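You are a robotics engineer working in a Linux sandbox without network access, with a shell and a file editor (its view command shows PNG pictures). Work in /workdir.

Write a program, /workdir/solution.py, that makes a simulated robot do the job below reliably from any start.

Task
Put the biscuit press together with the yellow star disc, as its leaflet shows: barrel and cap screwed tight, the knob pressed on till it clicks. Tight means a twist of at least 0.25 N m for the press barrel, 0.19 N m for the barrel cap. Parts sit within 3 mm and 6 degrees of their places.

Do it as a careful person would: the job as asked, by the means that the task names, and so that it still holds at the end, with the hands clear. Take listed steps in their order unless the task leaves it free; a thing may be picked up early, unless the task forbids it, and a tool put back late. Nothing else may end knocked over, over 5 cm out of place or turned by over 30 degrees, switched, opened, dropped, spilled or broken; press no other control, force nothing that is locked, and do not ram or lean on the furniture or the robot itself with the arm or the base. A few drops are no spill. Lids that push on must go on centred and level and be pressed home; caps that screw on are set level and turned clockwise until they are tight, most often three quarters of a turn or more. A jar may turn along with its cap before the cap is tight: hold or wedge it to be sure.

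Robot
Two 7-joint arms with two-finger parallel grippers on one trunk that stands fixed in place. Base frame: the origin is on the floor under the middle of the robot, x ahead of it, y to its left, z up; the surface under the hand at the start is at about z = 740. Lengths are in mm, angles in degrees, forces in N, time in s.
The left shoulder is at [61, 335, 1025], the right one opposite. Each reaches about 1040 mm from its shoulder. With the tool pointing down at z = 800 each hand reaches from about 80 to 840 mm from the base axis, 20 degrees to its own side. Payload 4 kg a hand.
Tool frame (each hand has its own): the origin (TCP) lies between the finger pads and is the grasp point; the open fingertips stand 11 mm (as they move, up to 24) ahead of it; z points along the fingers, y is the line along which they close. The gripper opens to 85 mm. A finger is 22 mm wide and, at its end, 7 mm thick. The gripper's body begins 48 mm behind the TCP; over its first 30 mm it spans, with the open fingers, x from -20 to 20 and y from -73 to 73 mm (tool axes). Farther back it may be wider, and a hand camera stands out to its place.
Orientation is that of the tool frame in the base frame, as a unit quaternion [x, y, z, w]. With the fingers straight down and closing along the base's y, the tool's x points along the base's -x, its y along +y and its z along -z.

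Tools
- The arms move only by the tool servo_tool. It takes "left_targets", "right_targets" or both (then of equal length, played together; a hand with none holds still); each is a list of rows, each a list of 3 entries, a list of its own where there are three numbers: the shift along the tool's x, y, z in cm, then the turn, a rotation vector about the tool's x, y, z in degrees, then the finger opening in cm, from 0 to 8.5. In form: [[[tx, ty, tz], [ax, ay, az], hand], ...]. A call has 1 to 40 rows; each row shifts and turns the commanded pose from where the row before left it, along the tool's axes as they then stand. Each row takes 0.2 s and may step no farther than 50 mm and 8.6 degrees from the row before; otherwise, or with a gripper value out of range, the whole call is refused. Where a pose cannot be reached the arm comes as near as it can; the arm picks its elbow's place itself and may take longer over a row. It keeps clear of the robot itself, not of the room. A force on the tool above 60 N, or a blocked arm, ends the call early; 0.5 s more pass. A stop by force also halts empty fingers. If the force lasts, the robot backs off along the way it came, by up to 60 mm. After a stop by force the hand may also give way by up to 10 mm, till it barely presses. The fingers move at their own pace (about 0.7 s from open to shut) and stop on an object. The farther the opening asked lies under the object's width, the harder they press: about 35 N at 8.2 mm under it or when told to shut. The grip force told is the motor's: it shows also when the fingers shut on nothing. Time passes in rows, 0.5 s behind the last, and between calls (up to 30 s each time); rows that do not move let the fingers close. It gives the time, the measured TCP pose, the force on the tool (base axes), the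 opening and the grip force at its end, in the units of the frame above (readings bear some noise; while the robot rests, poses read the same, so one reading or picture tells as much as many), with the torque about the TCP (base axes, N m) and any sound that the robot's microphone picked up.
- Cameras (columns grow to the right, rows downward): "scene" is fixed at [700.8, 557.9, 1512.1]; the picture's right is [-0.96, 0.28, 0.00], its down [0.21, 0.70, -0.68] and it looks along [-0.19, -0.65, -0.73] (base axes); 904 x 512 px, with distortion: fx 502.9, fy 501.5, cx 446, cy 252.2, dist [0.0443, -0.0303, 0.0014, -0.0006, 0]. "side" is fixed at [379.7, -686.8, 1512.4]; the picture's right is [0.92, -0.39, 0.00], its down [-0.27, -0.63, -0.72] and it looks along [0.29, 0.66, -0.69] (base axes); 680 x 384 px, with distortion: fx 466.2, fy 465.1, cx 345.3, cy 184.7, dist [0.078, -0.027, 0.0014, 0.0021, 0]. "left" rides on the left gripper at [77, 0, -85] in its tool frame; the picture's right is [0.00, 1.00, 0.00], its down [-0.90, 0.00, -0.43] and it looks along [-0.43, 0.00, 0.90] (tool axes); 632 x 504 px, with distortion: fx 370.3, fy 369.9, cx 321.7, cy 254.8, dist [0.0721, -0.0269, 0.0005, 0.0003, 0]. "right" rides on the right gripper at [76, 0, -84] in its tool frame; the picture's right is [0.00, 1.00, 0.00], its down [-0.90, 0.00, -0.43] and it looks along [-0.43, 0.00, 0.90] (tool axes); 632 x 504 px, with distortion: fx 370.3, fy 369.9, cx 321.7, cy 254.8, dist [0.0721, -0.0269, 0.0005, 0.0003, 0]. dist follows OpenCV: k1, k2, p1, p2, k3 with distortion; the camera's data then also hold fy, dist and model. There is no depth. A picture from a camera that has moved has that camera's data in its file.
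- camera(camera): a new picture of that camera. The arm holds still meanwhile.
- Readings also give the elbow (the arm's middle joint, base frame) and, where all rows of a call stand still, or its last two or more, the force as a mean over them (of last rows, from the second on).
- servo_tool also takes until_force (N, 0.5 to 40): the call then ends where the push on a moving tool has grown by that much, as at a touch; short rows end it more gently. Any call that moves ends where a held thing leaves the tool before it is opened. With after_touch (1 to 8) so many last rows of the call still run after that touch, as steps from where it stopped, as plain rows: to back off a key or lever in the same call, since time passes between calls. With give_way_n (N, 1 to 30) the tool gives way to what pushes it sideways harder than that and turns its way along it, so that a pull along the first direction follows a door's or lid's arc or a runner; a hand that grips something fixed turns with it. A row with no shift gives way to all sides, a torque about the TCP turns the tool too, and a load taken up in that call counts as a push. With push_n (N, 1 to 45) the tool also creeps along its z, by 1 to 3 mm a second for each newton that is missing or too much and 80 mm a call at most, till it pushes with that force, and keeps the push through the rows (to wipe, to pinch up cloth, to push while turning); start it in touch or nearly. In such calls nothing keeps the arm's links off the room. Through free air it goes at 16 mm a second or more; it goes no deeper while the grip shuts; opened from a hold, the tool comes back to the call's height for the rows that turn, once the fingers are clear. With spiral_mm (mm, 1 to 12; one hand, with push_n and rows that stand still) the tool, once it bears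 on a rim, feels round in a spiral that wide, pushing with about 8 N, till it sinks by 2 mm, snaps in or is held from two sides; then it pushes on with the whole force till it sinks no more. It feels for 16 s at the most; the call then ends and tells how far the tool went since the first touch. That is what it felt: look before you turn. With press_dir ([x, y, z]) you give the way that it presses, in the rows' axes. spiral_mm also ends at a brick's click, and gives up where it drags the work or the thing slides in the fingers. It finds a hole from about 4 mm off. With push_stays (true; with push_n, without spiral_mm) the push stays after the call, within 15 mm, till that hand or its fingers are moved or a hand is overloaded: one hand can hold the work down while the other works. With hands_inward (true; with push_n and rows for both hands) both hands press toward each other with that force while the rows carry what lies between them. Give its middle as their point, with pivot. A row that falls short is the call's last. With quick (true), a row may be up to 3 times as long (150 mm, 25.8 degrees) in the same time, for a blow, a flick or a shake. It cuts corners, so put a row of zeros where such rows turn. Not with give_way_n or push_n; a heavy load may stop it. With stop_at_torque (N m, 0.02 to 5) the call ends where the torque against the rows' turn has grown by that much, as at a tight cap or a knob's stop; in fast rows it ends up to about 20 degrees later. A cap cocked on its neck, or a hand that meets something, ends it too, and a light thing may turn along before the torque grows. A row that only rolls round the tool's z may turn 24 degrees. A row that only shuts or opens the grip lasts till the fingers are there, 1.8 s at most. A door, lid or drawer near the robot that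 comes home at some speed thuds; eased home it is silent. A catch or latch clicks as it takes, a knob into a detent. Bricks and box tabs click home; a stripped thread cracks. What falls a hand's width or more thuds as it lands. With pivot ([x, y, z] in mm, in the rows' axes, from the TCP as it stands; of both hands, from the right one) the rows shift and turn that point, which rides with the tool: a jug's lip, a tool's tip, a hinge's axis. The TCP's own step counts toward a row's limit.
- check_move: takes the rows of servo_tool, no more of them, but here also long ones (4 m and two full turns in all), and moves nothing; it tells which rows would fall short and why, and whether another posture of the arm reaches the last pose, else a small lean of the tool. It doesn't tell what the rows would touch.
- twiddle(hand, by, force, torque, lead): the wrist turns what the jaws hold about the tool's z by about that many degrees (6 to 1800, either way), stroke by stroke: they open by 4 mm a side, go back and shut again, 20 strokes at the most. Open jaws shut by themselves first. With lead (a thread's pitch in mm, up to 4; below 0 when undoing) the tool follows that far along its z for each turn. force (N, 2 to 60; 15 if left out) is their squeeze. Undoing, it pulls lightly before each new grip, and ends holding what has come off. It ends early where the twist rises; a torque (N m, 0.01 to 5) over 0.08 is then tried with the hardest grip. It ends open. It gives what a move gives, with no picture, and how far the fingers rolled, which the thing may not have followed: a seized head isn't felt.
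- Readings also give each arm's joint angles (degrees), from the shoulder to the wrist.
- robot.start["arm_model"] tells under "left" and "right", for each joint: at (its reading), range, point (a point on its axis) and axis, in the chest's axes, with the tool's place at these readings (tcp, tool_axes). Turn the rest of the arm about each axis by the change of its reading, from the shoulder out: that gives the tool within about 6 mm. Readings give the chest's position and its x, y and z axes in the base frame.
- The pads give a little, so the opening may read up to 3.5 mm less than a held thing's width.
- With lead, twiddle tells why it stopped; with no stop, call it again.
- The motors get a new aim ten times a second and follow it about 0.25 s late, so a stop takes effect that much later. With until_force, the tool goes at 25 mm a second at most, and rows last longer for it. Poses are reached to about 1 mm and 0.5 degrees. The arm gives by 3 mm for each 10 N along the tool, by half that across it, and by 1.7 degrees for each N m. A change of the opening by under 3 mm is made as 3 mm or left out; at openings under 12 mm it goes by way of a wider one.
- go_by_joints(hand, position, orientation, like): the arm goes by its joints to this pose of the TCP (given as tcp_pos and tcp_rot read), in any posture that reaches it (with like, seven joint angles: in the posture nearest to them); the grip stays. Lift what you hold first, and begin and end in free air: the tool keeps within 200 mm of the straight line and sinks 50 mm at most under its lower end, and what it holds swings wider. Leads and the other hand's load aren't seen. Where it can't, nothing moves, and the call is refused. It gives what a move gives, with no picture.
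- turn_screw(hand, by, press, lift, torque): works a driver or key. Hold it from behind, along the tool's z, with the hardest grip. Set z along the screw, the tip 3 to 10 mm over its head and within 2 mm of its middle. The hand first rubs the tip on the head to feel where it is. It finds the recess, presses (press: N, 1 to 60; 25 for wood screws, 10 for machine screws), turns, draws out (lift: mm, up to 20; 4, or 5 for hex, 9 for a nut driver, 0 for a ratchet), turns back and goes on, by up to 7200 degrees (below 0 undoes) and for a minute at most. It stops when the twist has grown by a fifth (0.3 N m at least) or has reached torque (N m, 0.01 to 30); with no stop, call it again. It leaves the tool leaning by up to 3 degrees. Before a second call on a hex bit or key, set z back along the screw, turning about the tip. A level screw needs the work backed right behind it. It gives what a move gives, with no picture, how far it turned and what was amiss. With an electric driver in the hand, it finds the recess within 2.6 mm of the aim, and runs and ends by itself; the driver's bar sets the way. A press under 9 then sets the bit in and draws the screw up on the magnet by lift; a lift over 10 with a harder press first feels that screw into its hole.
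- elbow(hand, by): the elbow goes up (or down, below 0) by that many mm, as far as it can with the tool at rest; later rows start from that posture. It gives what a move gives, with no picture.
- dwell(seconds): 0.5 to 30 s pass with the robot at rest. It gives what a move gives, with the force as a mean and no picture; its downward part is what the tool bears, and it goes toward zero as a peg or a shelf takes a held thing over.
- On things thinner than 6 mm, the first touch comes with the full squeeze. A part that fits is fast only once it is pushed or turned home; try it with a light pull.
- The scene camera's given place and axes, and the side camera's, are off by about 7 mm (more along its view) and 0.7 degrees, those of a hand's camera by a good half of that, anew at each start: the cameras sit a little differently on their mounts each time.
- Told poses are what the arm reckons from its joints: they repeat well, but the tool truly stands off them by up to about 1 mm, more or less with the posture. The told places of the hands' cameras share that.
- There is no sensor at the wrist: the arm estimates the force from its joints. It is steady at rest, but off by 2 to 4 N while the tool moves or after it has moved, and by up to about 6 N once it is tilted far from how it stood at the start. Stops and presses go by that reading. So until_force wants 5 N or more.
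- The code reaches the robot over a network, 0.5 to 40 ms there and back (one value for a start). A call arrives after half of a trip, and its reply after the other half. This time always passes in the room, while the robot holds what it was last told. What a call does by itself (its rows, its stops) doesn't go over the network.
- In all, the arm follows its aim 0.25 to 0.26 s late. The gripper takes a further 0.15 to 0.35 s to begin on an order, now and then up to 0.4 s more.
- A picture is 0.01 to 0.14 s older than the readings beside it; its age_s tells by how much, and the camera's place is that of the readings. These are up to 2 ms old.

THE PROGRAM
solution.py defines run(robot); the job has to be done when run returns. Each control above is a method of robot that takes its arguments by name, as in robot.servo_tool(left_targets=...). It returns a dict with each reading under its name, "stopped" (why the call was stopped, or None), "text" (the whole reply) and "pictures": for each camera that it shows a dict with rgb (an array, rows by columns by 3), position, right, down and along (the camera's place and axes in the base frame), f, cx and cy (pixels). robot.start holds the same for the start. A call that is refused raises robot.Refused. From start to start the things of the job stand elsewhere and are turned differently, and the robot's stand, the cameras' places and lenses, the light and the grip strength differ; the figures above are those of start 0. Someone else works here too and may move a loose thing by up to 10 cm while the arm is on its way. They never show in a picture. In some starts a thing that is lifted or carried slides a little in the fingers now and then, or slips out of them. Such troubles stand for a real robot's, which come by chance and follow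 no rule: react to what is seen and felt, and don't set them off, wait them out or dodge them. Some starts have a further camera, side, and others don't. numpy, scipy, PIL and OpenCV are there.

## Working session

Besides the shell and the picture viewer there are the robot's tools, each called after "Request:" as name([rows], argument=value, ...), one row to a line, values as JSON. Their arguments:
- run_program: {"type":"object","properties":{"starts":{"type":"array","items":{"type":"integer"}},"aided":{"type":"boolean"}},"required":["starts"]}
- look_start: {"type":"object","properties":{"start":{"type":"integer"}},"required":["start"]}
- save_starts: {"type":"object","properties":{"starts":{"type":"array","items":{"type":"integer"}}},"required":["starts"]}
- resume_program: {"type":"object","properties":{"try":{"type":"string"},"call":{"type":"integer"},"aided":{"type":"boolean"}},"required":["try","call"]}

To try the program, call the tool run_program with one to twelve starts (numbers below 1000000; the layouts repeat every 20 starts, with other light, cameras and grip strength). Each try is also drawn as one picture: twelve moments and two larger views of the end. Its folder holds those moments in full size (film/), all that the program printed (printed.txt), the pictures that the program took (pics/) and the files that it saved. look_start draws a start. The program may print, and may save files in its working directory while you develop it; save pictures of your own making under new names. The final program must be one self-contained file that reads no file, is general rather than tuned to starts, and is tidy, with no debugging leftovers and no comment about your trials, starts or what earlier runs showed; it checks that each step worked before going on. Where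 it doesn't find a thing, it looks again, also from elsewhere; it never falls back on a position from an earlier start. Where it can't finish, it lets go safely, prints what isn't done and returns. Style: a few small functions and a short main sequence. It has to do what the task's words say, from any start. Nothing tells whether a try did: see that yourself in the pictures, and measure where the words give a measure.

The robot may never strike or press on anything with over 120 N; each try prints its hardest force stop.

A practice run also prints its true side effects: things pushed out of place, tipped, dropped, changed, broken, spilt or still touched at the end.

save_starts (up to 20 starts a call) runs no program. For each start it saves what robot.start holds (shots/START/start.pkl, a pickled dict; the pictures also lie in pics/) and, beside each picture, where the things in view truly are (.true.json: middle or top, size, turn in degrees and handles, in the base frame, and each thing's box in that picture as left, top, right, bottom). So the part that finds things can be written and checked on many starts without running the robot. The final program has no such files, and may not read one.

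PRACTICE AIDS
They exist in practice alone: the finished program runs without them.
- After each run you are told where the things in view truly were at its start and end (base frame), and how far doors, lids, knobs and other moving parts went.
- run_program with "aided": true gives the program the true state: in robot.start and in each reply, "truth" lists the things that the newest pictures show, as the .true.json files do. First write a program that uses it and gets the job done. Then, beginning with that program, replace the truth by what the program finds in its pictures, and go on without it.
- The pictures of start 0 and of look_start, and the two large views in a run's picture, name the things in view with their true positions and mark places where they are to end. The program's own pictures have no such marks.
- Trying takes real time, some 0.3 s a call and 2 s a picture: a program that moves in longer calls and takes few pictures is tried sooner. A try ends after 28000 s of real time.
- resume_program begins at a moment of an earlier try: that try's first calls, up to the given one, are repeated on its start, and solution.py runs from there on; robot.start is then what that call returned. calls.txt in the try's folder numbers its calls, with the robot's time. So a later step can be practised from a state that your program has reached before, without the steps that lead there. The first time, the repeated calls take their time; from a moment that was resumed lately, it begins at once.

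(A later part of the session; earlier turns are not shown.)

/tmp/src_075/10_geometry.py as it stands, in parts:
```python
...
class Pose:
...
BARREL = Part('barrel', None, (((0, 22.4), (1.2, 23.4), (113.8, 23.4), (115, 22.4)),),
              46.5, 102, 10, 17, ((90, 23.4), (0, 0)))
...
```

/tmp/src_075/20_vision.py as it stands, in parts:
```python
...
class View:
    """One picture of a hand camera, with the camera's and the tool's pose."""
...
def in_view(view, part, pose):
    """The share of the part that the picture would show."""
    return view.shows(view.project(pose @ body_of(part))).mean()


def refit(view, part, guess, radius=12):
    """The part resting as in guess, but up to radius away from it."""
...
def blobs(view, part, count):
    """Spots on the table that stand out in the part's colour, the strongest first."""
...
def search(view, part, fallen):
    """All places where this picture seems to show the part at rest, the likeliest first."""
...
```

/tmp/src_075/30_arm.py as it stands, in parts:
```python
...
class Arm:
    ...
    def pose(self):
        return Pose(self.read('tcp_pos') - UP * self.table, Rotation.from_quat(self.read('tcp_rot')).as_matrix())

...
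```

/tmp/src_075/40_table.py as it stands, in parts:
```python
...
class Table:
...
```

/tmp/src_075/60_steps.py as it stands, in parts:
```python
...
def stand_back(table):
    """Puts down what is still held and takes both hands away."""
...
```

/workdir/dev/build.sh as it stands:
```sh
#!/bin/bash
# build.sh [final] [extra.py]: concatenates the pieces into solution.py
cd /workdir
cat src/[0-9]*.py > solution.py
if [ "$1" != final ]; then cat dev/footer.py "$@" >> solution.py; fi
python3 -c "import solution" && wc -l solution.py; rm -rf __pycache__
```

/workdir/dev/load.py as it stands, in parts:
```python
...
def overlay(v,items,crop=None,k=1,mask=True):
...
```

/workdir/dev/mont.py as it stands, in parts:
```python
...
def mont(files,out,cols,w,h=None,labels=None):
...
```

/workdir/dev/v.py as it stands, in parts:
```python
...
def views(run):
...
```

View /workdir/runs/075_start501/film.png

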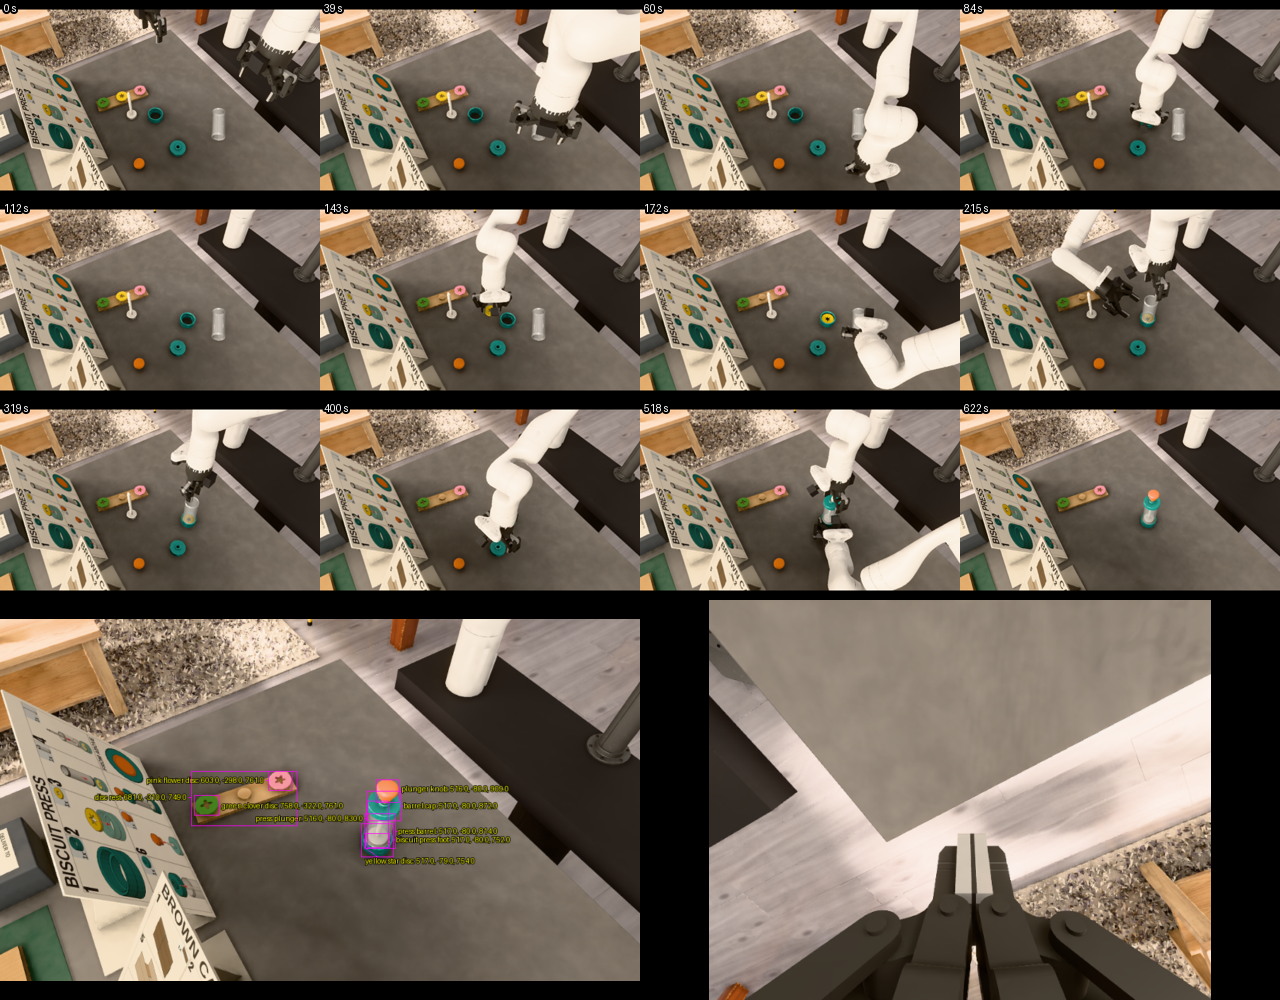

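Request:
run_program(starts=[512,513,514,515,516,517,518,519,70123,250417,613050,999316])

```text
start 512: the program ran to its end; ended at 916 s after 510 calls; force stops 0; side effects: none; picture: runs/076_start512/film.png
truly, at the start (base frame, mm): biscuit press foot middle [505.0, -210.0, 752.0], turned -88.0 degrees; yellow star disc middle [625.0, -125.0, 761.0], turned 90.0 degrees; press plunger middle [580.0, 195.0, 813.0], turned -123.0 degrees; press barrel middle [700.0, 245.0, 763.0], turned 168.0 degrees; barrel cap middle [702.0, 72.0, 750.0], turned 155.0 degrees; plunger knob middle [558.0, 93.0, 754.0], turned -96.0 degrees; pink flower disc middle [547.0, -125.0, 761.0], turned 90.0 degrees; disc rest middle [625.0, -125.0, 749.0], turned -180.0 degrees; green clover disc middle [703.0, -125.0, 761.0], turned 90.0 degrees; pressing block middle [530.0, 485.0, 752.0], turned 90.0 degrees; pressing block middle [620.0, 485.0, 752.0], turned 90.0 degrees; biscuit press leaflet middle [872.0, -194.0, 873.0], turned -86.0 degrees
truly, at the end (base frame, mm): biscuit press foot middle [401.0, 48.0, 752.0], turned -47.0 degrees; yellow star disc middle [401.0, 49.0, 754.0], turned 111.0 degrees; press plunger middle [579.0, 195.0, 813.0], turned -123.0 degrees; press barrel middle [494.0, -1.0, 797.0], turned -115.0 degrees; barrel cap middle [702.0, 72.0, 750.0], turned 155.0 degrees; plunger knob middle [558.0, 93.0, 754.0], turned -96.0 degrees; pressing block middle [530.0, 485.0, 752.0], turned 90.0 degrees; strainer plate middle [540.0, 590.0, 748.0], turned 90.0 degrees; pressing block middle [620.0, 485.0, 752.0], turned 90.0 degrees; pressing plate middle [660.0, 590.0, 753.0], turned 90.0 degrees; thrust collar middle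 [705.0, 485.0, 744.0], turned 90.0 degrees
Trouble: the barrel had swung down in the fingers.
Trouble: the barrel is nowhere to be seen.
Trouble: the barrel is not in the press.
Trouble: the barrel is nowhere to be seen.
Trouble: the barrel is not in the press.
Trouble: the barrel is nowhere to be seen.
Trouble: the barrel is not in the press.
Trouble: the barrel is nowhere to be seen.
Trouble: the barrel is not in the press.
Trouble: the barrel is nowhere to be seen.
Trouble: the barrel is not in the press.
Trouble: the barrel is nowhere to be seen.
Trouble: the barrel is not in the press.
Trouble: the barrel is nowhere to be seen.
Trouble: the barrel is not in the press.
Not done: barrel, plunger, cap, knob.

start 513: the program ran to its end; ended at 751 s after 405 calls; force stops 0; side effects: none; picture: runs/076_start513/film.png
truly, at the start (base frame, mm): biscuit press foot middle [547.0, -154.0, 752.0], turned -142.0 degrees; yellow star disc middle [531.0, -261.0, 761.0], turned 102.0 degrees; press plunger middle [628.0, 115.0, 813.0], turned -107.0 degrees; press barrel middle [625.0, 218.0, 763.0], turned -23.0 degrees; barrel cap middle [377.0, -114.0, 750.0], turned -88.0 degrees; plunger knob middle [692.0, -45.0, 754.0], turned -115.0 degrees; pink flower disc middle [455.0, -277.0, 761.0], turned 102.0 degrees; disc rest middle [531.0, -261.0, 749.0], turned -168.0 degrees; green clover disc middle [607.0, -245.0, 761.0], turned 102.0 degrees; pressing block middle [530.0, 385.0, 752.0], turned 90.0 degrees; pressing block middle [620.0, 385.0, 752.0], turned 90.0 degrees; thrust collar middle [705.0, 385.0, 744.0], turned 90.0 degrees; strainer plate middle [540.0, 490.0, 748.0], turned 90.0 degrees; pressing plate middle [660.0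, 490.0, 753.0], turned 90.0 degrees; carton leaflet middle [886.0, 180.0, 873.0], turned 90.0 degrees; biscuit press leaflet middle [874.0, -263.0, 873.0], turned -91.0 degrees
truly, at the end (base frame, mm): biscuit press foot middle [478.0, -2.0, 752.0], turned -130.0 degrees; yellow star disc middle [478.0, -1.0, 754.0], turned 132.0 degrees; press plunger middle [478.0, -3.0, 830.0], turned -132.0 degrees; press barrel middle [478.0, -2.0, 814.0], turned 109.0 degrees; barrel cap middle [478.0, -2.0, 872.0], turned -63.0 degrees; plunger knob middle [478.0, -3.0, 909.0], turned -108.0 degrees; strainer plate middle [540.0, 490.0, 748.0], turned 90.0 degrees; pressing block middle [530.0, 385.0, 752.0], turned 90.0 degrees; pink flower disc middle [455.0, -277.0, 761.0], turned 102.0 degrees; pressing block middle [620.0, 385.0, 752.0], turned 90.0 degrees; pressing plate middle [660.0, 490.0, 753.0], turned 90.0 degrees; disc rest middle [531.0, -261.0, 749.0], turned -168.0 degrees; thrust collar middle [705.0, 385.0, 744.0], turned 90.0 degrees; green clover disc middle [607.0, -245.0, 761.0], turned 102.0 degrees
Trouble: the barrel does not meet the thread, so its other end goes down.
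Trouble: the knob slipped out of the fingers.
The press is put together.

start 514: the program ran to its end; ended at 674 s after 346 calls; force stops 0; side effects: none; picture: runs/076_start514/film.png
truly, at the start (base frame, mm): biscuit press foot middle [672.0, 91.0, 752.0], turned -158.0 degrees; yellow star disc middle [620.0, -234.0, 761.0], turned 96.0 degrees; press plunger middle [572.0, 49.0, 813.0], turned 110.0 degrees; press barrel middle [353.0, 21.0, 763.0], turned -169.0 degrees; barrel cap middle [686.0, -122.0, 750.0], turned -62.0 degrees; plunger knob middle [468.0, 126.0, 754.0], turned 40.0 degrees; pink flower disc middle [543.0, -241.0, 761.0], turned 96.0 degrees; disc rest middle [620.0, -234.0, 749.0], turned -174.0 degrees; green clover disc middle [698.0, -226.0, 761.0], turned 96.0 degrees; pressing block middle [530.0, 385.0, 752.0], turned 90.0 degrees; pressing block middle [620.0, 385.0, 752.0], turned 90.0 degrees; thrust collar middle [705.0, 385.0, 744.0], turned 90.0 degrees; strainer plate middle [540.0, 490.0, 748.0], turned 90.0 degrees; biscuit press leaflet middle [859.0, -271.0, 873.0], turned -94.0 degrees; pressing plate middle [660.0, 490.0, 753.0], turned 90.0 degrees; carton leaflet middle [886.0, 180.0, 873.0], turned 90.0 degrees
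truly, at the end (base frame, mm): biscuit press foot middle [484.0, -20.0, 752.0], turned -171.0 degrees; yellow star disc middle [484.0, -20.0, 754.0], turned 158.0 degrees; press plunger middle [484.0, -20.0, 830.0], turned 94.0 degrees; press barrel middle [484.0, -20.0, 814.0], turned 101.0 degrees; barrel cap middle [484.0, -20.0, 872.0], turned -81.0 degrees; plunger knob middle [484.0, -20.0, 909.0], turned 20.0 degrees; strainer plate middle [540.0, 490.0, 748.0], turned 90.0 degrees; pressing block middle [530.0, 385.0, 752.0], turned 90.0 degrees; pressing block middle [620.0, 385.0, 752.0], turned 90.0 degrees; pressing plate middle [660.0, 490.0, 753.0], turned 90.0 degrees; pink flower disc middle [543.0, -241.0, 761.0], turned 96.0 degrees; thrust collar middle [705.0, 385.0, 744.0], turned 90.0 degrees; disc rest middle [620.0, -234.0, 749.0], turned -174.0 degrees
The press is put together.

start 515: the program ran to its end; ended at 717 s after 376 calls; force stops 0; side effects: none; picture: runs/076_start515/film.png
truly, at the start (base frame, mm): biscuit press foot middle [635.0, 23.0, 752.0], turned 68.0 degrees; yellow star disc middle [614.0, -368.0, 761.0], turned 66.0 degrees; press plunger middle [764.0, -122.0, 813.0], turned -178.0 degrees; press barrel middle [620.0, -151.0, 763.0], turned -37.0 degrees; barrel cap middle [507.0, -159.0, 750.0], turned 81.0 degrees; plunger knob middle [523.0, 51.0, 754.0], turned 121.0 degrees; pink flower disc middle [543.0, -336.0, 761.0], turned 66.0 degrees; disc rest middle [614.0, -368.0, 749.0], turned 156.0 degrees; pressing block middle [580.0, 285.0, 752.0], turned 90.0 degrees; green clover disc middle [686.0, -399.0, 761.0], turned 66.0 degrees; pressing block middle [670.0, 285.0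, 752.0], turned 90.0 degrees; strainer plate middle [590.0, 390.0, 748.0], turned 90.0 degrees
truly, at the end (base frame, mm): biscuit press foot middle [399.0, 6.0, 752.0], turned 98.0 degrees; yellow star disc middle [399.0, 7.0, 754.0], turned 97.0 degrees; press plunger middle [400.0, 6.0, 830.0], turned 132.0 degrees; press barrel middle [399.0, 6.0, 814.0], turned 160.0 degrees; barrel cap middle [399.0, 6.0, 872.0], turned 84.0 degrees; plunger knob middle [400.0, 6.0, 909.0], turned 116.0 degrees; pink flower disc middle [543.0, -336.0, 761.0], turned 66.0 degrees; strainer plate middle [590.0, 390.0, 748.0], turned 90.0 degrees; disc rest middle [614.0, -368.0, 749.0], turned 156.0 degrees; green clover disc middle [686.0, -399.0, 761.0], turned 66.0 degrees; pressing block middle [580.0, 285.0, 752.0], turned 90.0 degrees; pressing plate middle [710.0, 390.0, 753.0], turned 90.0 degrees; pressing block middle [670.0, 285.0, 752.0], turned 90.0 degrees
Trouble: the yellow disc slipped out of the fingers.
Trouble: the yellow disc does not lie as it did.
The press is put together.

start 516: the program ran to its end; ended at 670 s after 353 calls; force stops 0; side effects: none; picture: runs/076_start516/film.png
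truly, at the start (base frame, mm): biscuit press foot middle [736.0, 152.0, 752.0], turned -119.0 degrees; yellow star disc middle [619.0, -260.0, 761.0], turned 87.0 degrees; press plunger middle [629.0, -71.0, 813.0], turned 162.0 degrees; press barrel middle [741.0, -81.0, 763.0], turned -8.0 degrees; barrel cap middle [612.0, 107.0, 750.0], turned 41.0 degrees; plunger knob middle [814.0, -162.0, 754.0], turned -20.0 degrees; pressing block middle [630.0, 385.0, 752.0], turned 90.0 degrees; pink flower disc middle [541.0, -255.0, 761.0], turned 87.0 degrees; pressing block middle [720.0, 385.0, 752.0], turned 90.0 degrees; strainer plate middle [640.0, 490.0, 748.0], turned 90.0 degrees; disc rest middle [619.0, -260.0, 749.0], turned 177.0 degrees; thrust collar middle [805.0, 385.0, 744.0], turned 90.0 degrees; pressing plate middle [760.0, 490.0, 753.0], turned 90.0 degrees; green clover disc middle [697.0, -264.0, 761.0], turned 87.0 degrees
truly, at the end (base frame, mm): biscuit press foot middle [460.0, -4.0, 752.0], turned -25.0 degrees; yellow star disc middle [460.0, -4.0, 754.0], turned 178.0 degrees; press plunger middle [461.0, -3.0, 830.0], turned 131.0 degrees; press barrel middle [460.0, -4.0, 814.0], turned 120.0 degrees; barrel cap middle [460.0, -4.0, 872.0], turned 14.0 degrees; plunger knob middle [461.0, -3.0, 909.0], turned -86.0 degrees; strainer plate middle [640.0, 490.0, 748.0], turned 90.0 degrees; pressing block middle [630.0, 385.0, 752.0], turned 90.0 degrees; pink flower disc middle [541.0, -255.0, 761.0], turned 87.0 degrees; pressing block middle [720.0, 385.0, 752.0], turned 90.0 degrees; disc rest middle [619.0, -260.0, 749.0], turned 177.0 degrees; pressing plate middle [760.0, 490.0, 753.0], turned 90.0 degrees; green clover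 disc middle [697.0, -264.0, 761.0], turned 87.0 degrees
The press is put together.

start 517: the program ran to its end; ended at 677 s after 344 calls; force stops 0; side effects: none; picture: runs/076_start517/film.png
truly, at the start (base frame, mm): biscuit press foot middle [715.0, -80.0, 752.0], turned -99.0 degrees; yellow star disc middle [551.0, -277.0, 761.0], turned 59.0 degrees; press plunger middle [620.0, -69.0, 813.0], turned 171.0 degrees; press barrel middle [496.0, -96.0, 763.0], turned -19.0 degrees; barrel cap middle [544.0, 38.0, 750.0], turned -70.0 degrees; plunger knob middle [542.0, 117.0, 754.0], turned -43.0 degrees; pink flower disc middle [485.0, -237.0, 761.0], turned 59.0 degrees; disc rest middle [551.0, -277.0, 749.0], turned 149.0 degrees; green clover disc middle [618.0, -318.0, 761.0], turned 59.0 degrees; pressing block middle [530.0, 385.0, 752.0], turned 90.0 degrees; pressing block middle [620.0, 385.0, 752.0], turned 90.0 degrees
truly, at the end (base frame, mm): biscuit press foot middle [394.0, 35.0, 752.0], turned 46.0 degrees; yellow star disc middle [395.0, 34.0, 754.0], turned -64.0 degrees; press plunger middle [394.0, 34.0, 830.0], turned -175.0 degrees; press barrel middle [394.0, 35.0, 814.0], turned -133.0 degrees; barrel cap middle [394.0, 35.0, 872.0], turned -75.0 degrees; plunger knob middle [394.0, 34.0, 909.0], turned -59.0 degrees; strainer plate middle [540.0, 490.0, 748.0], turned 90.0 degrees; pressing block middle [530.0, 385.0, 752.0], turned 90.0 degrees; pressing block middle [620.0, 385.0, 752.0], turned 90.0 degrees; pressing plate middle [660.0, 490.0, 753.0], turned 90.0 degrees; green clover disc middle [618.0, -318.0, 761.0], turned 59.0 degrees; disc rest middle [551.0, -277.0, 749.0],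 turned 149.0 degrees; pink flower disc middle [485.0, -237.0, 761.0], turned 59.0 degrees; thrust collar middle [705.0, 385.0, 744.0], turned 90.0 degrees
The press is put together.

start 518: the program ran to its end; ended at 624 s after 332 calls; force stops 0; side effects: none; picture: runs/076_start518/film.png
truly, at the start (base frame, mm): biscuit press foot middle [638.0, -70.0, 752.0], turned -174.0 degrees; yellow star disc middle [589.0, -244.0, 761.0], turned 83.0 degrees; press plunger middle [460.0, 160.0, 813.0], turned 159.0 degrees; press barrel middle [525.0, -57.0, 763.0], turned -86.0 degrees; barrel cap middle [712.0, 221.0, 750.0], turned -59.0 degrees; plunger knob middle [514.0, 66.0, 754.0], turned -58.0 degrees; pressing block middle [530.0, 385.0, 752.0], turned 90.0 degrees; pressing block middle [620.0, 385.0, 752.0], turned 90.0 degrees; strainer plate middle [540.0, 490.0, 748.0], turned 90.0 degrees; thrust collar middle [705.0, 385.0, 744.0], turned 90.0 degrees; pink flower disc middle [511.0, -234.0, 761.0], turned 83.0 degrees; pressing plate middle [660.0, 490.0, 753.0], turned 90.0 degrees; disc rest middle [589.0, -244.0, 749.0], turned 173.0 degrees; green clover disc middle [666.0, -253.0, 761.0], turned 83.0 degrees; carton leaflet middle [886.0, 180.0, 873.0], turned 90.0 degrees
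truly, at the end (base frame, mm): biscuit press foot middle [397.0, 2.0, 752.0], turned -142.0 degrees; yellow star disc middle [398.0, 0.0, 754.0], turned 82.0 degrees; press plunger middle [397.0, 1.0, 830.0], turned 143.0 degrees; press barrel middle [397.0, 2.0, 814.0], turned 138.0 degrees; barrel cap middle [397.0, 2.0, 872.0], turned 26.0 degrees; plunger knob middle [397.0, 1.0, 909.0], turned -73.0 degrees; strainer plate middle [540.0, 490.0, 748.0], turned 90.0 degrees; pressing block middle [530.0, 385.0, 752.0], turned 90.0 degrees; pressing block middle [620.0, 385.0, 752.0], turned 90.0 degrees; pink flower disc middle [511.0, -234.0, 761.0], turned 83.0 degrees; thrust collar middle [705.0, 385.0, 744.0], turned 90.0 degrees; disc rest middle [589.0, -244.0, 749.0], turned 173.0 degrees; green clover disc middle [666.0, -253.0, 761.0], turned 83.0 degrees
The press is put together.

start 519: the program ran to its end; ended at 590 s after 313 calls; force stops 0; side effects: none; picture: runs/076_start519/film.png
truly, at the start (base frame, mm): biscuit press foot middle [582.0, -16.0, 752.0], turned -180.0 degrees; yellow star disc middle [581.0, -219.0, 761.0], turned 122.0 degrees; press plunger middle [552.0, -100.0, 813.0], turned -84.0 degrees; press barrel middle [638.0, 259.0, 763.0], turned 161.0 degrees; barrel cap middle [434.0, -52.0, 750.0], turned 84.0 degrees; plunger knob middle [589.0, 84.0, 754.0], turned -12.0 degrees; pink flower disc middle [515.0, -261.0, 761.0], turned 122.0 degrees; disc rest middle [581.0, -219.0, 749.0], turned -148.0 degrees; green clover disc middle [647.0, -178.0, 761.0], turned 122.0 degrees; pressing block middle [530.0, 435.0, 752.0], turned 90.0 degrees; pressing block middle [620.0, 435.0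, 752.0], turned 90.0 degrees; thrust collar middle [705.0, 435.0, 744.0], turned 90.0 degrees; carton leaflet middle [886.0, 230.0, 873.0], turned 90.0 degrees; strainer plate middle [540.0, 540.0, 748.0], turned 90.0 degrees
truly, at the end (base frame, mm): biscuit press foot middle [443.0, 92.0, 752.0], turned -163.0 degrees; yellow star disc middle [443.0, 92.0, 754.0], turned 151.0 degrees; press plunger middle [443.0, 92.0, 830.0], turned -59.0 degrees; press barrel middle [443.0, 92.0, 814.0], turned 136.0 degrees; barrel cap middle [443.0, 92.0, 872.0], turned 91.0 degrees; plunger knob middle [443.0, 92.0, 909.0], turned 2.0 degrees; pressing block middle [530.0, 435.0, 752.0], turned 90.0 degrees; strainer plate middle [540.0, 540.0, 748.0], turned 90.0 degrees; pressing block middle [620.0, 435.0, 752.0], turned 90.0 degrees; pressing plate middle [660.0, 540.0, 753.0], turned 90.0 degrees; pink flower disc middle [515.0, -261.0, 761.0], turned 122.0 degrees; thrust collar middle [705.0, 435.0, 744.0], turned 90.0 degrees; disc rest middle [581.0, -219.0, 749.0], turned -148.0 degrees
The press is put together.

start 70123: the program ran to its end; ended at 720 s after 404 calls; force stops 0; side effects: none; picture: runs/076_start70123/film.png
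truly, at the start (base frame, mm): biscuit press foot middle [668.0, -209.0, 752.0], turned 10.0 degrees; yellow star disc middle [599.0, -376.0, 761.0], turned 71.0 degrees; press plunger middle [671.0, -125.0, 813.0], turned 48.0 degrees; press barrel middle [637.0, 103.0, 763.0], turned -17.0 degrees; barrel cap middle [756.0, -211.0, 750.0], turned 110.0 degrees; plunger knob middle [519.0, -75.0, 754.0], turned 37.0 degrees; pink flower disc middle [526.0, -350.0, 761.0], turned 71.0 degrees; pressing block middle [580.0, 285.0, 752.0], turned 90.0 degrees; disc rest middle [599.0, -376.0, 749.0], turned 161.0 degrees; pressing block middle [670.0, 285.0, 752.0], turned 90.0 degrees; green clover disc middle [673.0, -402.0, 761.0], turned 71.0 degrees; strainer plate middle [590.0, 390.0, 748.0], turned 90.0 degrees
truly, at the end (base frame, mm): biscuit press foot middle [393.0, 1.0, 752.0], turned 45.0 degrees; yellow star disc middle [393.0, 1.0, 754.0], turned 157.0 degrees; press plunger middle [393.0, 1.0, 830.0], turned 72.0 degrees; press barrel middle [393.0, 1.0, 814.0], turned 120.0 degrees; barrel cap middle [393.0, 1.0, 872.0], turned 24.0 degrees; plunger knob middle [393.0, 1.0, 909.0], turned 53.0 degrees; pink flower disc middle [526.0, -350.0, 761.0], turned 71.0 degrees; disc rest middle [599.0, -376.0, 749.0], turned 161.0 degrees; green clover disc middle [673.0, -402.0, 761.0], turned 71.0 degrees; pressing plate middle [710.0, 390.0, 753.0], turned 90.0 degrees
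truly, parts that move: brown carton left top flap turns from 90 (shut) to 0 (open) degrees: 0 at the start, 0 to 0 on the way, 0 at the end; brown carton back top flap turns from 90 (shut) to 0 (open) degrees: 0 at the start, 0 to 0 on the way, 0 at the end
Trouble: the views of the foot do not agree.
Trouble: the barrel does not meet the thread, so its other end goes down.
The press is put together.

start 250417: the program ran to its end; ended at 855 s after 492 calls; force stops 0; side effects: none; picture: runs/076_start250417/film.png
truly, at the start (base frame, mm): biscuit press foot middle [715.0, -80.0, 752.0], turned -99.0 degrees; yellow star disc middle [551.0, -278.0, 761.0], turned 59.0 degrees; press plunger middle [620.0, -69.0, 813.0], turned 171.0 degrees; press barrel middle [496.0, -96.0, 763.0], turned -19.0 degrees; barrel cap middle [544.0, 38.0, 750.0], turned -70.0 degrees; plunger knob middle [542.0, 117.0, 754.0], turned -43.0 degrees; pink flower disc middle [485.0, -237.0, 761.0], turned 59.0 degrees; pressing block middle [530.0, 385.0, 752.0], turned 90.0 degrees; disc rest middle [551.0, -278.0, 749.0], turned 149.0 degrees; pressing block middle [620.0, 385.0, 752.0], turned 90.0 degrees; green clover disc middle [618.0, -318.0, 761.0], turned 59.0 degrees; strainer plate middle [540.0, 490.0, 748.0], turned 90.0 degrees; pressing plate middle [660.0, 490.0, 753.0], turned 90.0 degrees; carton leaflet middle [886.0, 180.0, 873.0], turned 90.0 degrees
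truly, at the end (base frame, mm): biscuit press foot middle [399.0, 38.0, 752.0], turned 44.0 degrees; yellow star disc middle [399.0, 37.0, 754.0], turned -73.0 degrees; press plunger middle [399.0, 38.0, 830.0], turned -174.0 degrees; press barrel middle [399.0, 38.0, 814.0], turned -136.0 degrees; barrel cap middle [399.0, 38.0, 872.0], turned -62.0 degrees; plunger knob middle [399.0, 38.0, 909.0], turned -60.0 degrees; strainer plate middle [540.0, 490.0, 748.0], turned 90.0 degrees; pressing block middle [530.0, 385.0, 752.0], turned 90.0 degrees; pressing block middle [620.0, 385.0, 752.0], turned 90.0 degrees; pressing plate middle [660.0, 490.0, 753.0], turned 90.0 degrees; green clover disc middle [618.0, -318.0, 761.0], turned 59.0 degrees; disc rest middle [551.0, -278.0, 749.0], turned 149.0 degrees; pink flower disc middle [485.0, -237.0, 761.0], turned 59.0 degrees; thrust collar middle [705.0, 385.0, 744.0], turned 90.0 degrees
The press is put together.

start 613050: the program ran to its end; ended at 790 s after 429 calls; force stops 0; side effects: none; picture: runs/076_start613050/film.png
truly, at the start (base frame, mm): biscuit press foot middle [622.0, -110.0, 752.0], turned -165.0 degrees; yellow star disc middle [657.0, -386.0, 761.0], turned 101.0 degrees; press plunger middle [754.0, -38.0, 813.0], turned -16.0 degrees; press barrel middle [583.0, -243.0, 763.0], turned -18.0 degrees; barrel cap middle [611.0, 68.0, 750.0], turned -96.0 degrees; plunger knob middle [699.0, -167.0, 754.0], turned -148.0 degrees; pressing block middle [580.0, 235.0, 752.0], turned 90.0 degrees; pressing block middle [670.0, 235.0, 752.0], turned 90.0 degrees; strainer plate middle [590.0, 340.0, 748.0], turned 90.0 degrees; pink flower disc middle [580.0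, -401.0, 761.0], turned 101.0 degrees; pressing plate middle [710.0, 340.0, 753.0], turned 90.0 degrees; thrust collar middle [755.0, 235.0, 744.0], turned 90.0 degrees; disc rest middle [657.0, -386.0, 749.0], turned -169.0 degrees; green clover disc middle [733.0, -371.0, 761.0], turned 101.0 degrees
truly, at the end (base frame, mm): biscuit press foot middle [468.0, -6.0, 752.0], turned 64.0 degrees; yellow star disc middle [467.0, -5.0, 754.0], turned 152.0 degrees; press plunger middle [467.0, -6.0, 830.0], turned -97.0 degrees; press barrel middle [468.0, -6.0, 814.0], turned 122.0 degrees; barrel cap middle [468.0, -6.0, 872.0], turned -110.0 degrees; plunger knob middle [467.0, -6.0, 909.0], turned -123.0 degrees; pink flower disc middle [580.0, -401.0, 761.0], turned 101.0 degrees; strainer plate middle [590.0, 340.0, 748.0], turned 90.0 degrees; disc rest middle [657.0, -386.0, 749.0], turned -169.0 degrees; pressing block middle [580.0, 235.0, 752.0], turned 90.0 degrees; green clover disc middle [733.0, -371.0, 761.0], turned 101.0 degrees; pressing plate middle [710.0, 340.0, 753.0], turned 90.0 degrees; pressing block middle [670.0, 235.0, 752.0], turned 90.0 degrees
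truly, parts that move: brown carton back top flap turns from 90 (shut) to 0 (open) degrees: 0 at the start, 0 to 0 on the way, 0 at the end
Trouble: the foot is no longer where it was.
Trouble: the barrel does not meet the thread, so its other end goes down.
The press is put together.

start 999316: the program ran to its end; ended at 721 s after 375 calls; force stops 0; side effects: none; picture: runs/076_start999316/film.png
truly, at the start (base frame, mm): biscuit press foot middle [736.0, 152.0, 752.0], turned -119.0 degrees; yellow star disc middle [619.0, -260.0, 761.0], turned 87.0 degrees; press plunger middle [629.0, -71.0, 813.0], turned 162.0 degrees; press barrel middle [741.0, -82.0, 763.0], turned -8.0 degrees; barrel cap middle [612.0, 106.0, 750.0], turned 41.0 degrees; plunger knob middle [814.0, -162.0, 754.0], turned -20.0 degrees; pressing block middle [630.0, 385.0, 752.0], turned 90.0 degrees; pressing block middle [720.0, 385.0, 752.0], turned 90.0 degrees; strainer plate middle [640.0, 490.0, 748.0], turned 90.0 degrees; thrust collar middle [805.0, 385.0, 744.0], turned 90.0 degrees; pink flower disc middle [541.0, -255.0, 761.0], turned 87.0 degrees; pressing plate middle [760.0, 490.0, 753.0], turned 90.0 degrees
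truly, at the end (base frame, mm): biscuit press foot middle [458.0, -23.0, 752.0], turned -26.0 degrees; yellow star disc middle [458.0, -23.0, 754.0], turned 150.0 degrees; press plunger middle [458.0, -23.0, 830.0], turned 177.0 degrees; press barrel middle [458.0, -23.0, 814.0], turned 102.0 degrees; barrel cap middle [458.0, -23.0, 872.0], turned 89.0 degrees; plunger knob middle [458.0, -23.0, 909.0], turned -45.0 degrees; strainer plate middle [640.0, 490.0, 748.0], turned 90.0 degrees; pressing block middle [630.0, 385.0, 752.0], turned 90.0 degrees; pink flower disc middle [541.0, -255.0, 761.0], turned 87.0 degrees; pressing block middle [720.0, 385.0, 752.0], turned 90.0 degrees; disc rest middle [619.0, -260.0, 749.0], turned 177.0 degrees; pressing plate middle [760.0, 490.0, 753.0], turned 90.0 degrees; green clover disc middle [697.0, -265.0, 761.0], turned 87.0 degrees
Trouble: the knob slipped out of the fingers.
The press is put together.
```

```bash
cd /workdir/runs/076_start512; ls; ls pics | wc -l; ls pics | tail -30 | head -12; sed -n 95,135p calls.txt | cut -c1-150
```

```text
calls.txt
film
film.png
pics
printed.txt
solution.py
234
488_right.json
488_right.png
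491_right.json
491_right.png
503_right.json
503_right.png
506_right.json
506_right.png
511_left.json
511_left.png
514_left.json
514_left.png
95 163.6 s camera
96 164.6 s servo_tool
97 166.5 s servo_tool
98 166.6 s camera
99 168.0 s servo_tool
100 168.8 s servo_tool
101 169.9 s servo_tool
102 199.9 s check_move
103 205.8 s servo_tool
104 205.8 s camera
105 207.7 s servo_tool
106 209.0 s servo_tool
107 209.8 s servo_tool
108 211.1 s servo_tool
109 212.3 s servo_tool
110 213.0 s servo_tool
111 214.5 s servo_tool
112 214.7 s check_move
113 216.6 s servo_tool
114 216.7 s camera
115 222.8 s servo_tool
116 223.6 s elbow
117 223.7 s check_move
118 226.6 s servo_tool
119 226.6 s camera
120 231.6 s servo_tool
121 231.7 s check_move
122 234.8 s servo_tool
123 234.9 s camera
124 237.2 s check_move
125 239.3 s servo_tool
126 239.4 s camera
127 241.6 s check_move
128 246.8 s servo_tool
129 248.1 s elbow
130 248.1 s camera
131 250.5 s check_move
132 255.1 s servo_tool
133 256.3 s elbow
134 256.3 s camera
135 258.3 s check_move
```

View /workdir/runs/076_start512/film.png

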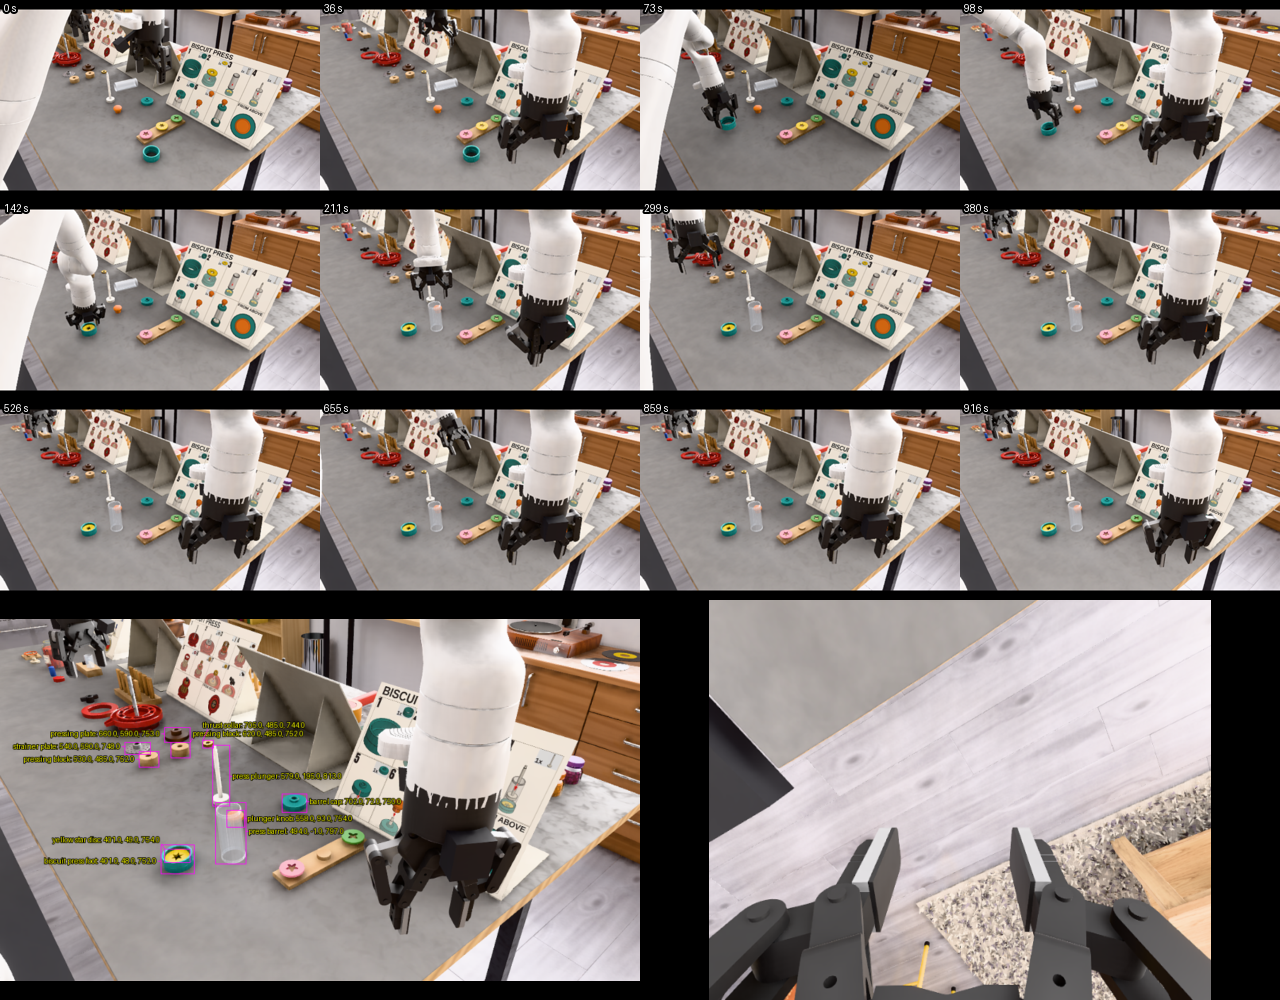

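```bash
cd /workdir; cat > dev/exp_few.py <<'E'
_at=attempt
class _Enough(Exception): pass
_sv=Table.survey; _n=[0]
def _survey(self,urgent):
    _n[0]+=1
    if _n[0]>3: stand_back(self); raise _Enough('enough')
    return _sv(self,urgent)
Table.survey=_survey
_tb.format_exc=(lambda f: lambda: '' if 'enough' in f() else f())(_tb.format_exc)
E
dev/build.sh dev/exp_few.py; cd runs/076_start512/pics; ls *.png | sed -n 24,45p | tr '\n' ' '
```

```text
1602 solution.py
117_left.png 120_left.png 127_left.png 138_left.png 144_right.png 149_left.png 152_left.png 157_left.png 161_left.png 164_left.png 169_right.png 173_left.png 178_right.png 182_left.png 188_right.png 191_right.png 203_right.png 206_right.png 211_left.png 215_left.png 218_left.png 221_left.png 
```

Request:
run_program(starts=[512,250417], aided=true)

```text
start 512: the program ran to its end; ended at 751 s after 402 calls; force stops 0; side effects: none; picture: runs/077_start512/film.png
truly, at the start (base frame, mm): biscuit press foot middle [505.0, -210.0, 752.0], turned -88.0 degrees; yellow star disc middle [625.0, -125.0, 761.0], turned 90.0 degrees; press plunger middle [580.0, 195.0, 813.0], turned -123.0 degrees; press barrel middle [700.0, 245.0, 763.0], turned 168.0 degrees; barrel cap middle [702.0, 72.0, 750.0], turned 155.0 degrees; plunger knob middle [558.0, 93.0, 754.0], turned -96.0 degrees; pink flower disc middle [547.0, -125.0, 761.0], turned 90.0 degrees; disc rest middle [625.0, -125.0, 749.0], turned -180.0 degrees; green clover disc middle [703.0, -125.0, 761.0], turned 90.0 degrees; pressing block middle [530.0, 485.0, 752.0], turned 90.0 degrees; pressing block middle [620.0, 485.0, 752.0], turned 90.0 degrees; biscuit press leaflet middle [872.0, -194.0, 873.0], turned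 -86.0 degrees
truly, at the end (base frame, mm): biscuit press foot middle [387.0, 48.0, 752.0], turned -92.0 degrees; yellow star disc middle [387.0, 48.0, 754.0], turned 110.0 degrees; press plunger middle [387.0, 48.0, 830.0], turned -154.0 degrees; press barrel middle [387.0, 48.0, 814.0], turned 150.0 degrees; barrel cap middle [387.0, 48.0, 872.0], turned 40.0 degrees; plunger knob middle [387.0, 48.0, 909.0], turned -109.0 degrees; pressing block middle [530.0, 485.0, 752.0], turned 90.0 degrees; strainer plate middle [540.0, 590.0, 748.0], turned 90.0 degrees; pressing block middle [620.0, 485.0, 752.0], turned 90.0 degrees; pressing plate middle [660.0, 590.0, 753.0], turned 90.0 degrees; thrust collar middle [705.0, 485.0, 744.0], turned 90.0 degrees
Trouble: the views of the foot do not agree.
Trouble: the barrel slipped out of the fingers.
The press is put together.
t=751 calls=402 views=57 cpu=71

start 250417: the program ran to its end; ended at 705 s after 366 calls; force stops 0; side effects: none; picture: runs/077_start250417/film.png
truly, at the start (base frame, mm): biscuit press foot middle [715.0, -80.0, 752.0], turned -99.0 degrees; yellow star disc middle [551.0, -278.0, 761.0], turned 59.0 degrees; press plunger middle [620.0, -69.0, 813.0], turned 171.0 degrees; press barrel middle [496.0, -96.0, 763.0], turned -19.0 degrees; barrel cap middle [544.0, 38.0, 750.0], turned -70.0 degrees; plunger knob middle [542.0, 117.0, 754.0], turned -43.0 degrees; pink flower disc middle [485.0, -237.0, 761.0], turned 59.0 degrees; pressing block middle [530.0, 385.0, 752.0], turned 90.0 degrees; disc rest middle [551.0, -278.0, 749.0], turned 149.0 degrees; pressing block middle [620.0, 385.0, 752.0], turned 90.0 degrees; green clover disc middle [618.0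, -318.0, 761.0], turned 59.0 degrees; strainer plate middle [540.0, 490.0, 748.0], turned 90.0 degrees; pressing plate middle [660.0, 490.0, 753.0], turned 90.0 degrees; carton leaflet middle [886.0, 180.0, 873.0], turned 90.0 degrees
truly, at the end (base frame, mm): biscuit press foot middle [391.0, 37.0, 752.0], turned 45.0 degrees; yellow star disc middle [391.0, 36.0, 754.0], turned -59.0 degrees; press plunger middle [392.0, 37.0, 830.0], turned -175.0 degrees; press barrel middle [391.0, 37.0, 814.0], turned -134.0 degrees; barrel cap middle [391.0, 37.0, 872.0], turned -75.0 degrees; plunger knob middle [392.0, 37.0, 909.0], turned -59.0 degrees; strainer plate middle [540.0, 490.0, 748.0], turned 90.0 degrees; pressing block middle [530.0, 385.0, 752.0], turned 90.0 degrees; pressing block middle [620.0, 385.0, 752.0], turned 90.0 degrees; pressing plate middle [660.0, 490.0, 753.0], turned 90.0 degrees; green clover disc middle [618.0, -318.0, 761.0], turned 59.0 degrees; disc rest middle [551.0, -278.0, 749.0], turned 149.0 degrees; pink flower disc middle [485.0, -237.0, 761.0], turned 59.0 degrees; thrust collar middle [705.0, 385.0, 744.0], turned 90.0 degrees
The press is put together.
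t=705 calls=366 views=47 cpu=67
```

```bash
cd /workdir/dev; export OMP_NUM_THREADS=1; cat ../runs/076_start512/pics/120_left.json | head -c 700; echo; cat > p512.py <<'E'
from v import *
import json
from PIL import Image
E=pickle.load(open('/workdir/runs/077_start512/views.pkl','rb'))
cal={s:[e for e in E if e['side']==s][-1] for s in('left','right')}
def pic(name,w=85):
    j=json.load(open(f'/workdir/runs/076_start512/pics/{name}.json')); rgb=np.array(Image.open(f'/workdir/runs/076_start512/pics/{name}.png').convert('RGB'))
    e=cal[name.split('_')[1]]
    arm=types.SimpleNamespace(table=e['table'],camera_error=Pose(*e['error']),mount=Pose(*e['mount']),opening=w,camera_doubt=0)
    v=View(dict(j,rgb=rgb),arm); v.raw=rgb; return v
names=[os.path.basename(f)[:-4] for f in sorted(glob.glob('/workdir/runs/076_start512/pics/*.png'))] if (os:=__import__('os')) else 0
true=Pose([494,-1,0])
if __name__=='__main__':
    ims=[];ns=[]
    for n in [n for n in names if 115<int(n[:3])<185]:
        v=pic(n); s=refit(v,BARREL,true,12); f=search(v,BARREL,True)
        b=blobs(v,BARREL,14)
        print(n,'inview %.2f'%in_view(v,BARREL,true),'refit %.2f %.2f'%(s.score,s.share),s.pose.p,'| search',[(round(x.score,2),x.pose.p.round().tolist(),round(x.pose.axis[2],1)) for x in f[:2]],'blob',np.sort(np.linalg.norm(b-true.p,axis=1))[:2])
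        if s.share>0.5: ims.append(overlay(v,[(BARREL,s.pose)],crop=40,k=2,mask=False)); ns.append(n)
    mont.mont(ims,'/workdir/dev/m1.png',4,450,450,ns)
E
python3 p512.py
```

```text
{"position": [749.0, 232.1, 861.1], "right": [-0.2137, -0.9769, -0.006], "down": [-0.8843, 0.1907, 0.4263], "along": [-0.4153, 0.0964, -0.9046], "f": 370.3, "cx": 321.7, "cy": 254.8, "fy": 369.9, "dist": [0.0721, -0.0269, 0.0005, 0.0003, 0], "model": "radial", "age_s": 0.1}
117_left inview 0.00 refit 0.00 0.00 [494.  -1.   0.] | search [(np.float64(0.99), [756.0, 232.0, 23.0], np.float64(0.0)), (np.float64(0.72), [776.0, 228.0, 23.0], np.float64(0.0))] blob [196.4  213.76]
120_left inview 0.00 refit 0.00 0.00 [494.  -1.   0.] | search [(np.float64(0.78), [780.0, 227.0, 23.0], np.float64(0.0)), (np.float64(0.74), [776.0, 228.0, 23.0], np.float64(-0.0))] blob [200.77 335.91]
127_left inview 1.00 refit 0.25 1.00 [495.41  -5.76   0.  ] | search [(np.float64(0.26), [614.0, 84.0, 23.0], np.float64(0.0)), (np.float64(0.21), [613.0, 79.0, 30.0], np.float64(0.0))] blob [28.65 34.13]
138_left inview 1.00 refit 0.98 1.00 [496.23  -3.12   0.  ] | search [(np.float64(0.27), [581.0, 172.0, 23.0], np.float64(0.0)), (np.float64(0.2), [510.0, -21.0, 23.0], np.float64(0.0))] blob [ 45.22 146.82]
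144_right inview 0.30 refit 0.00 0.00 [494.  -1.   0.] | search [(np.float64(0.48), [894.0, -313.0, 23.0], np.float64(0.0)), (np.float64(0.46), [891.0, -310.0, 31.0], np.float64(-0.0))] blob [ 19.72 153.72]
149_left inview 0.00 refit 0.00 0.00 [494.  -1.   0.] | search [(np.float64(0.59), [792.0, 91.0, 23.0], np.float64(0.0)), (np.float64(0.5), [787.0, -106.0, 23.0], np.float64(0.0))] blob [203.4  211.29]
152_left inview 1.00 refit 0.97 1.00 [494.28  -3.24   0.  ] | search [(np.float64(0.59), [790.0, 85.0, 23.0], np.float64(0.0)), (np.float64(0.56), [791.0, 86.0, 22.0], np.float64(0.1))] blob [ 30.81 169.74]
157_left inview 0.11 refit 0.00 0.00 [494.  -1.   0.] | search [(np.float64(0.5), [790.0, 95.0, 38.0], np.float64(0.0)), (np.float64(0.49), [791.0, 94.0, 23.0], np.float64(0.0))] blob [ 34.48 106.38]
161_left inview 0.26 refit 0.00 0.00 [494.  -1.   0.] | search [(np.float64(0.45), [856.0, -563.0, 23.0], np.float64(0.0)), (np.float64(0.43), [855.0, -563.0, 23.0], np.float64(0.0))] blob [ 9.22 55.33]
164_left inview 0.39 refit 1.00 0.44 [495.83  -2.56   0.  ] | search [(np.float64(0.45), [801.0, -326.0, 39.0], np.float64(-0.2)), (np.float64(0.45), [805.0, -328.0, 23.0], np.float64(0.0))] blob [ 10.05 201.94]
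169_right inview 0.00 refit 0.00 0.00 [494.  -1.   0.] | search [(np.float64(0.37), [574.0, -448.0, 23.0], np.float64(0.0)), (np.float64(0.36), [379.0, -448.0, 23.0], np.float64(0.0))] blob [147.67 150.75]
173_left inview 0.61 refit 0.97 0.55 [495.    -0.34   0.  ] | search [(np.float64(0.16), [440.0, 473.0, 23.0], np.float64(0.0)), (np.float64(0.14), [516.0, 413.0, 23.0], np.float64(0.0))] blob [11.18 86.38]
178_right inview 0.00 refit 0.00 0.00 [494.  -1.   0.] | search [(np.float64(0.49), [806.0, -420.0, 23.0], np.float64(0.0)), (np.float64(0.45), [797.0, -295.0, 23.0], np.float64(0.0))] blob [194.62 201.47]
182_left inview 0.00 refit 0.00 0.00 [494.  -1.   0.] | search [(np.float64(0.44), [813.0, 166.0, 23.0], np.float64(0.0)), (np.float64(0.41), [810.0, 168.0, 50.0], np.float64(-0.2))] blob [ 73.79 136.69]
```

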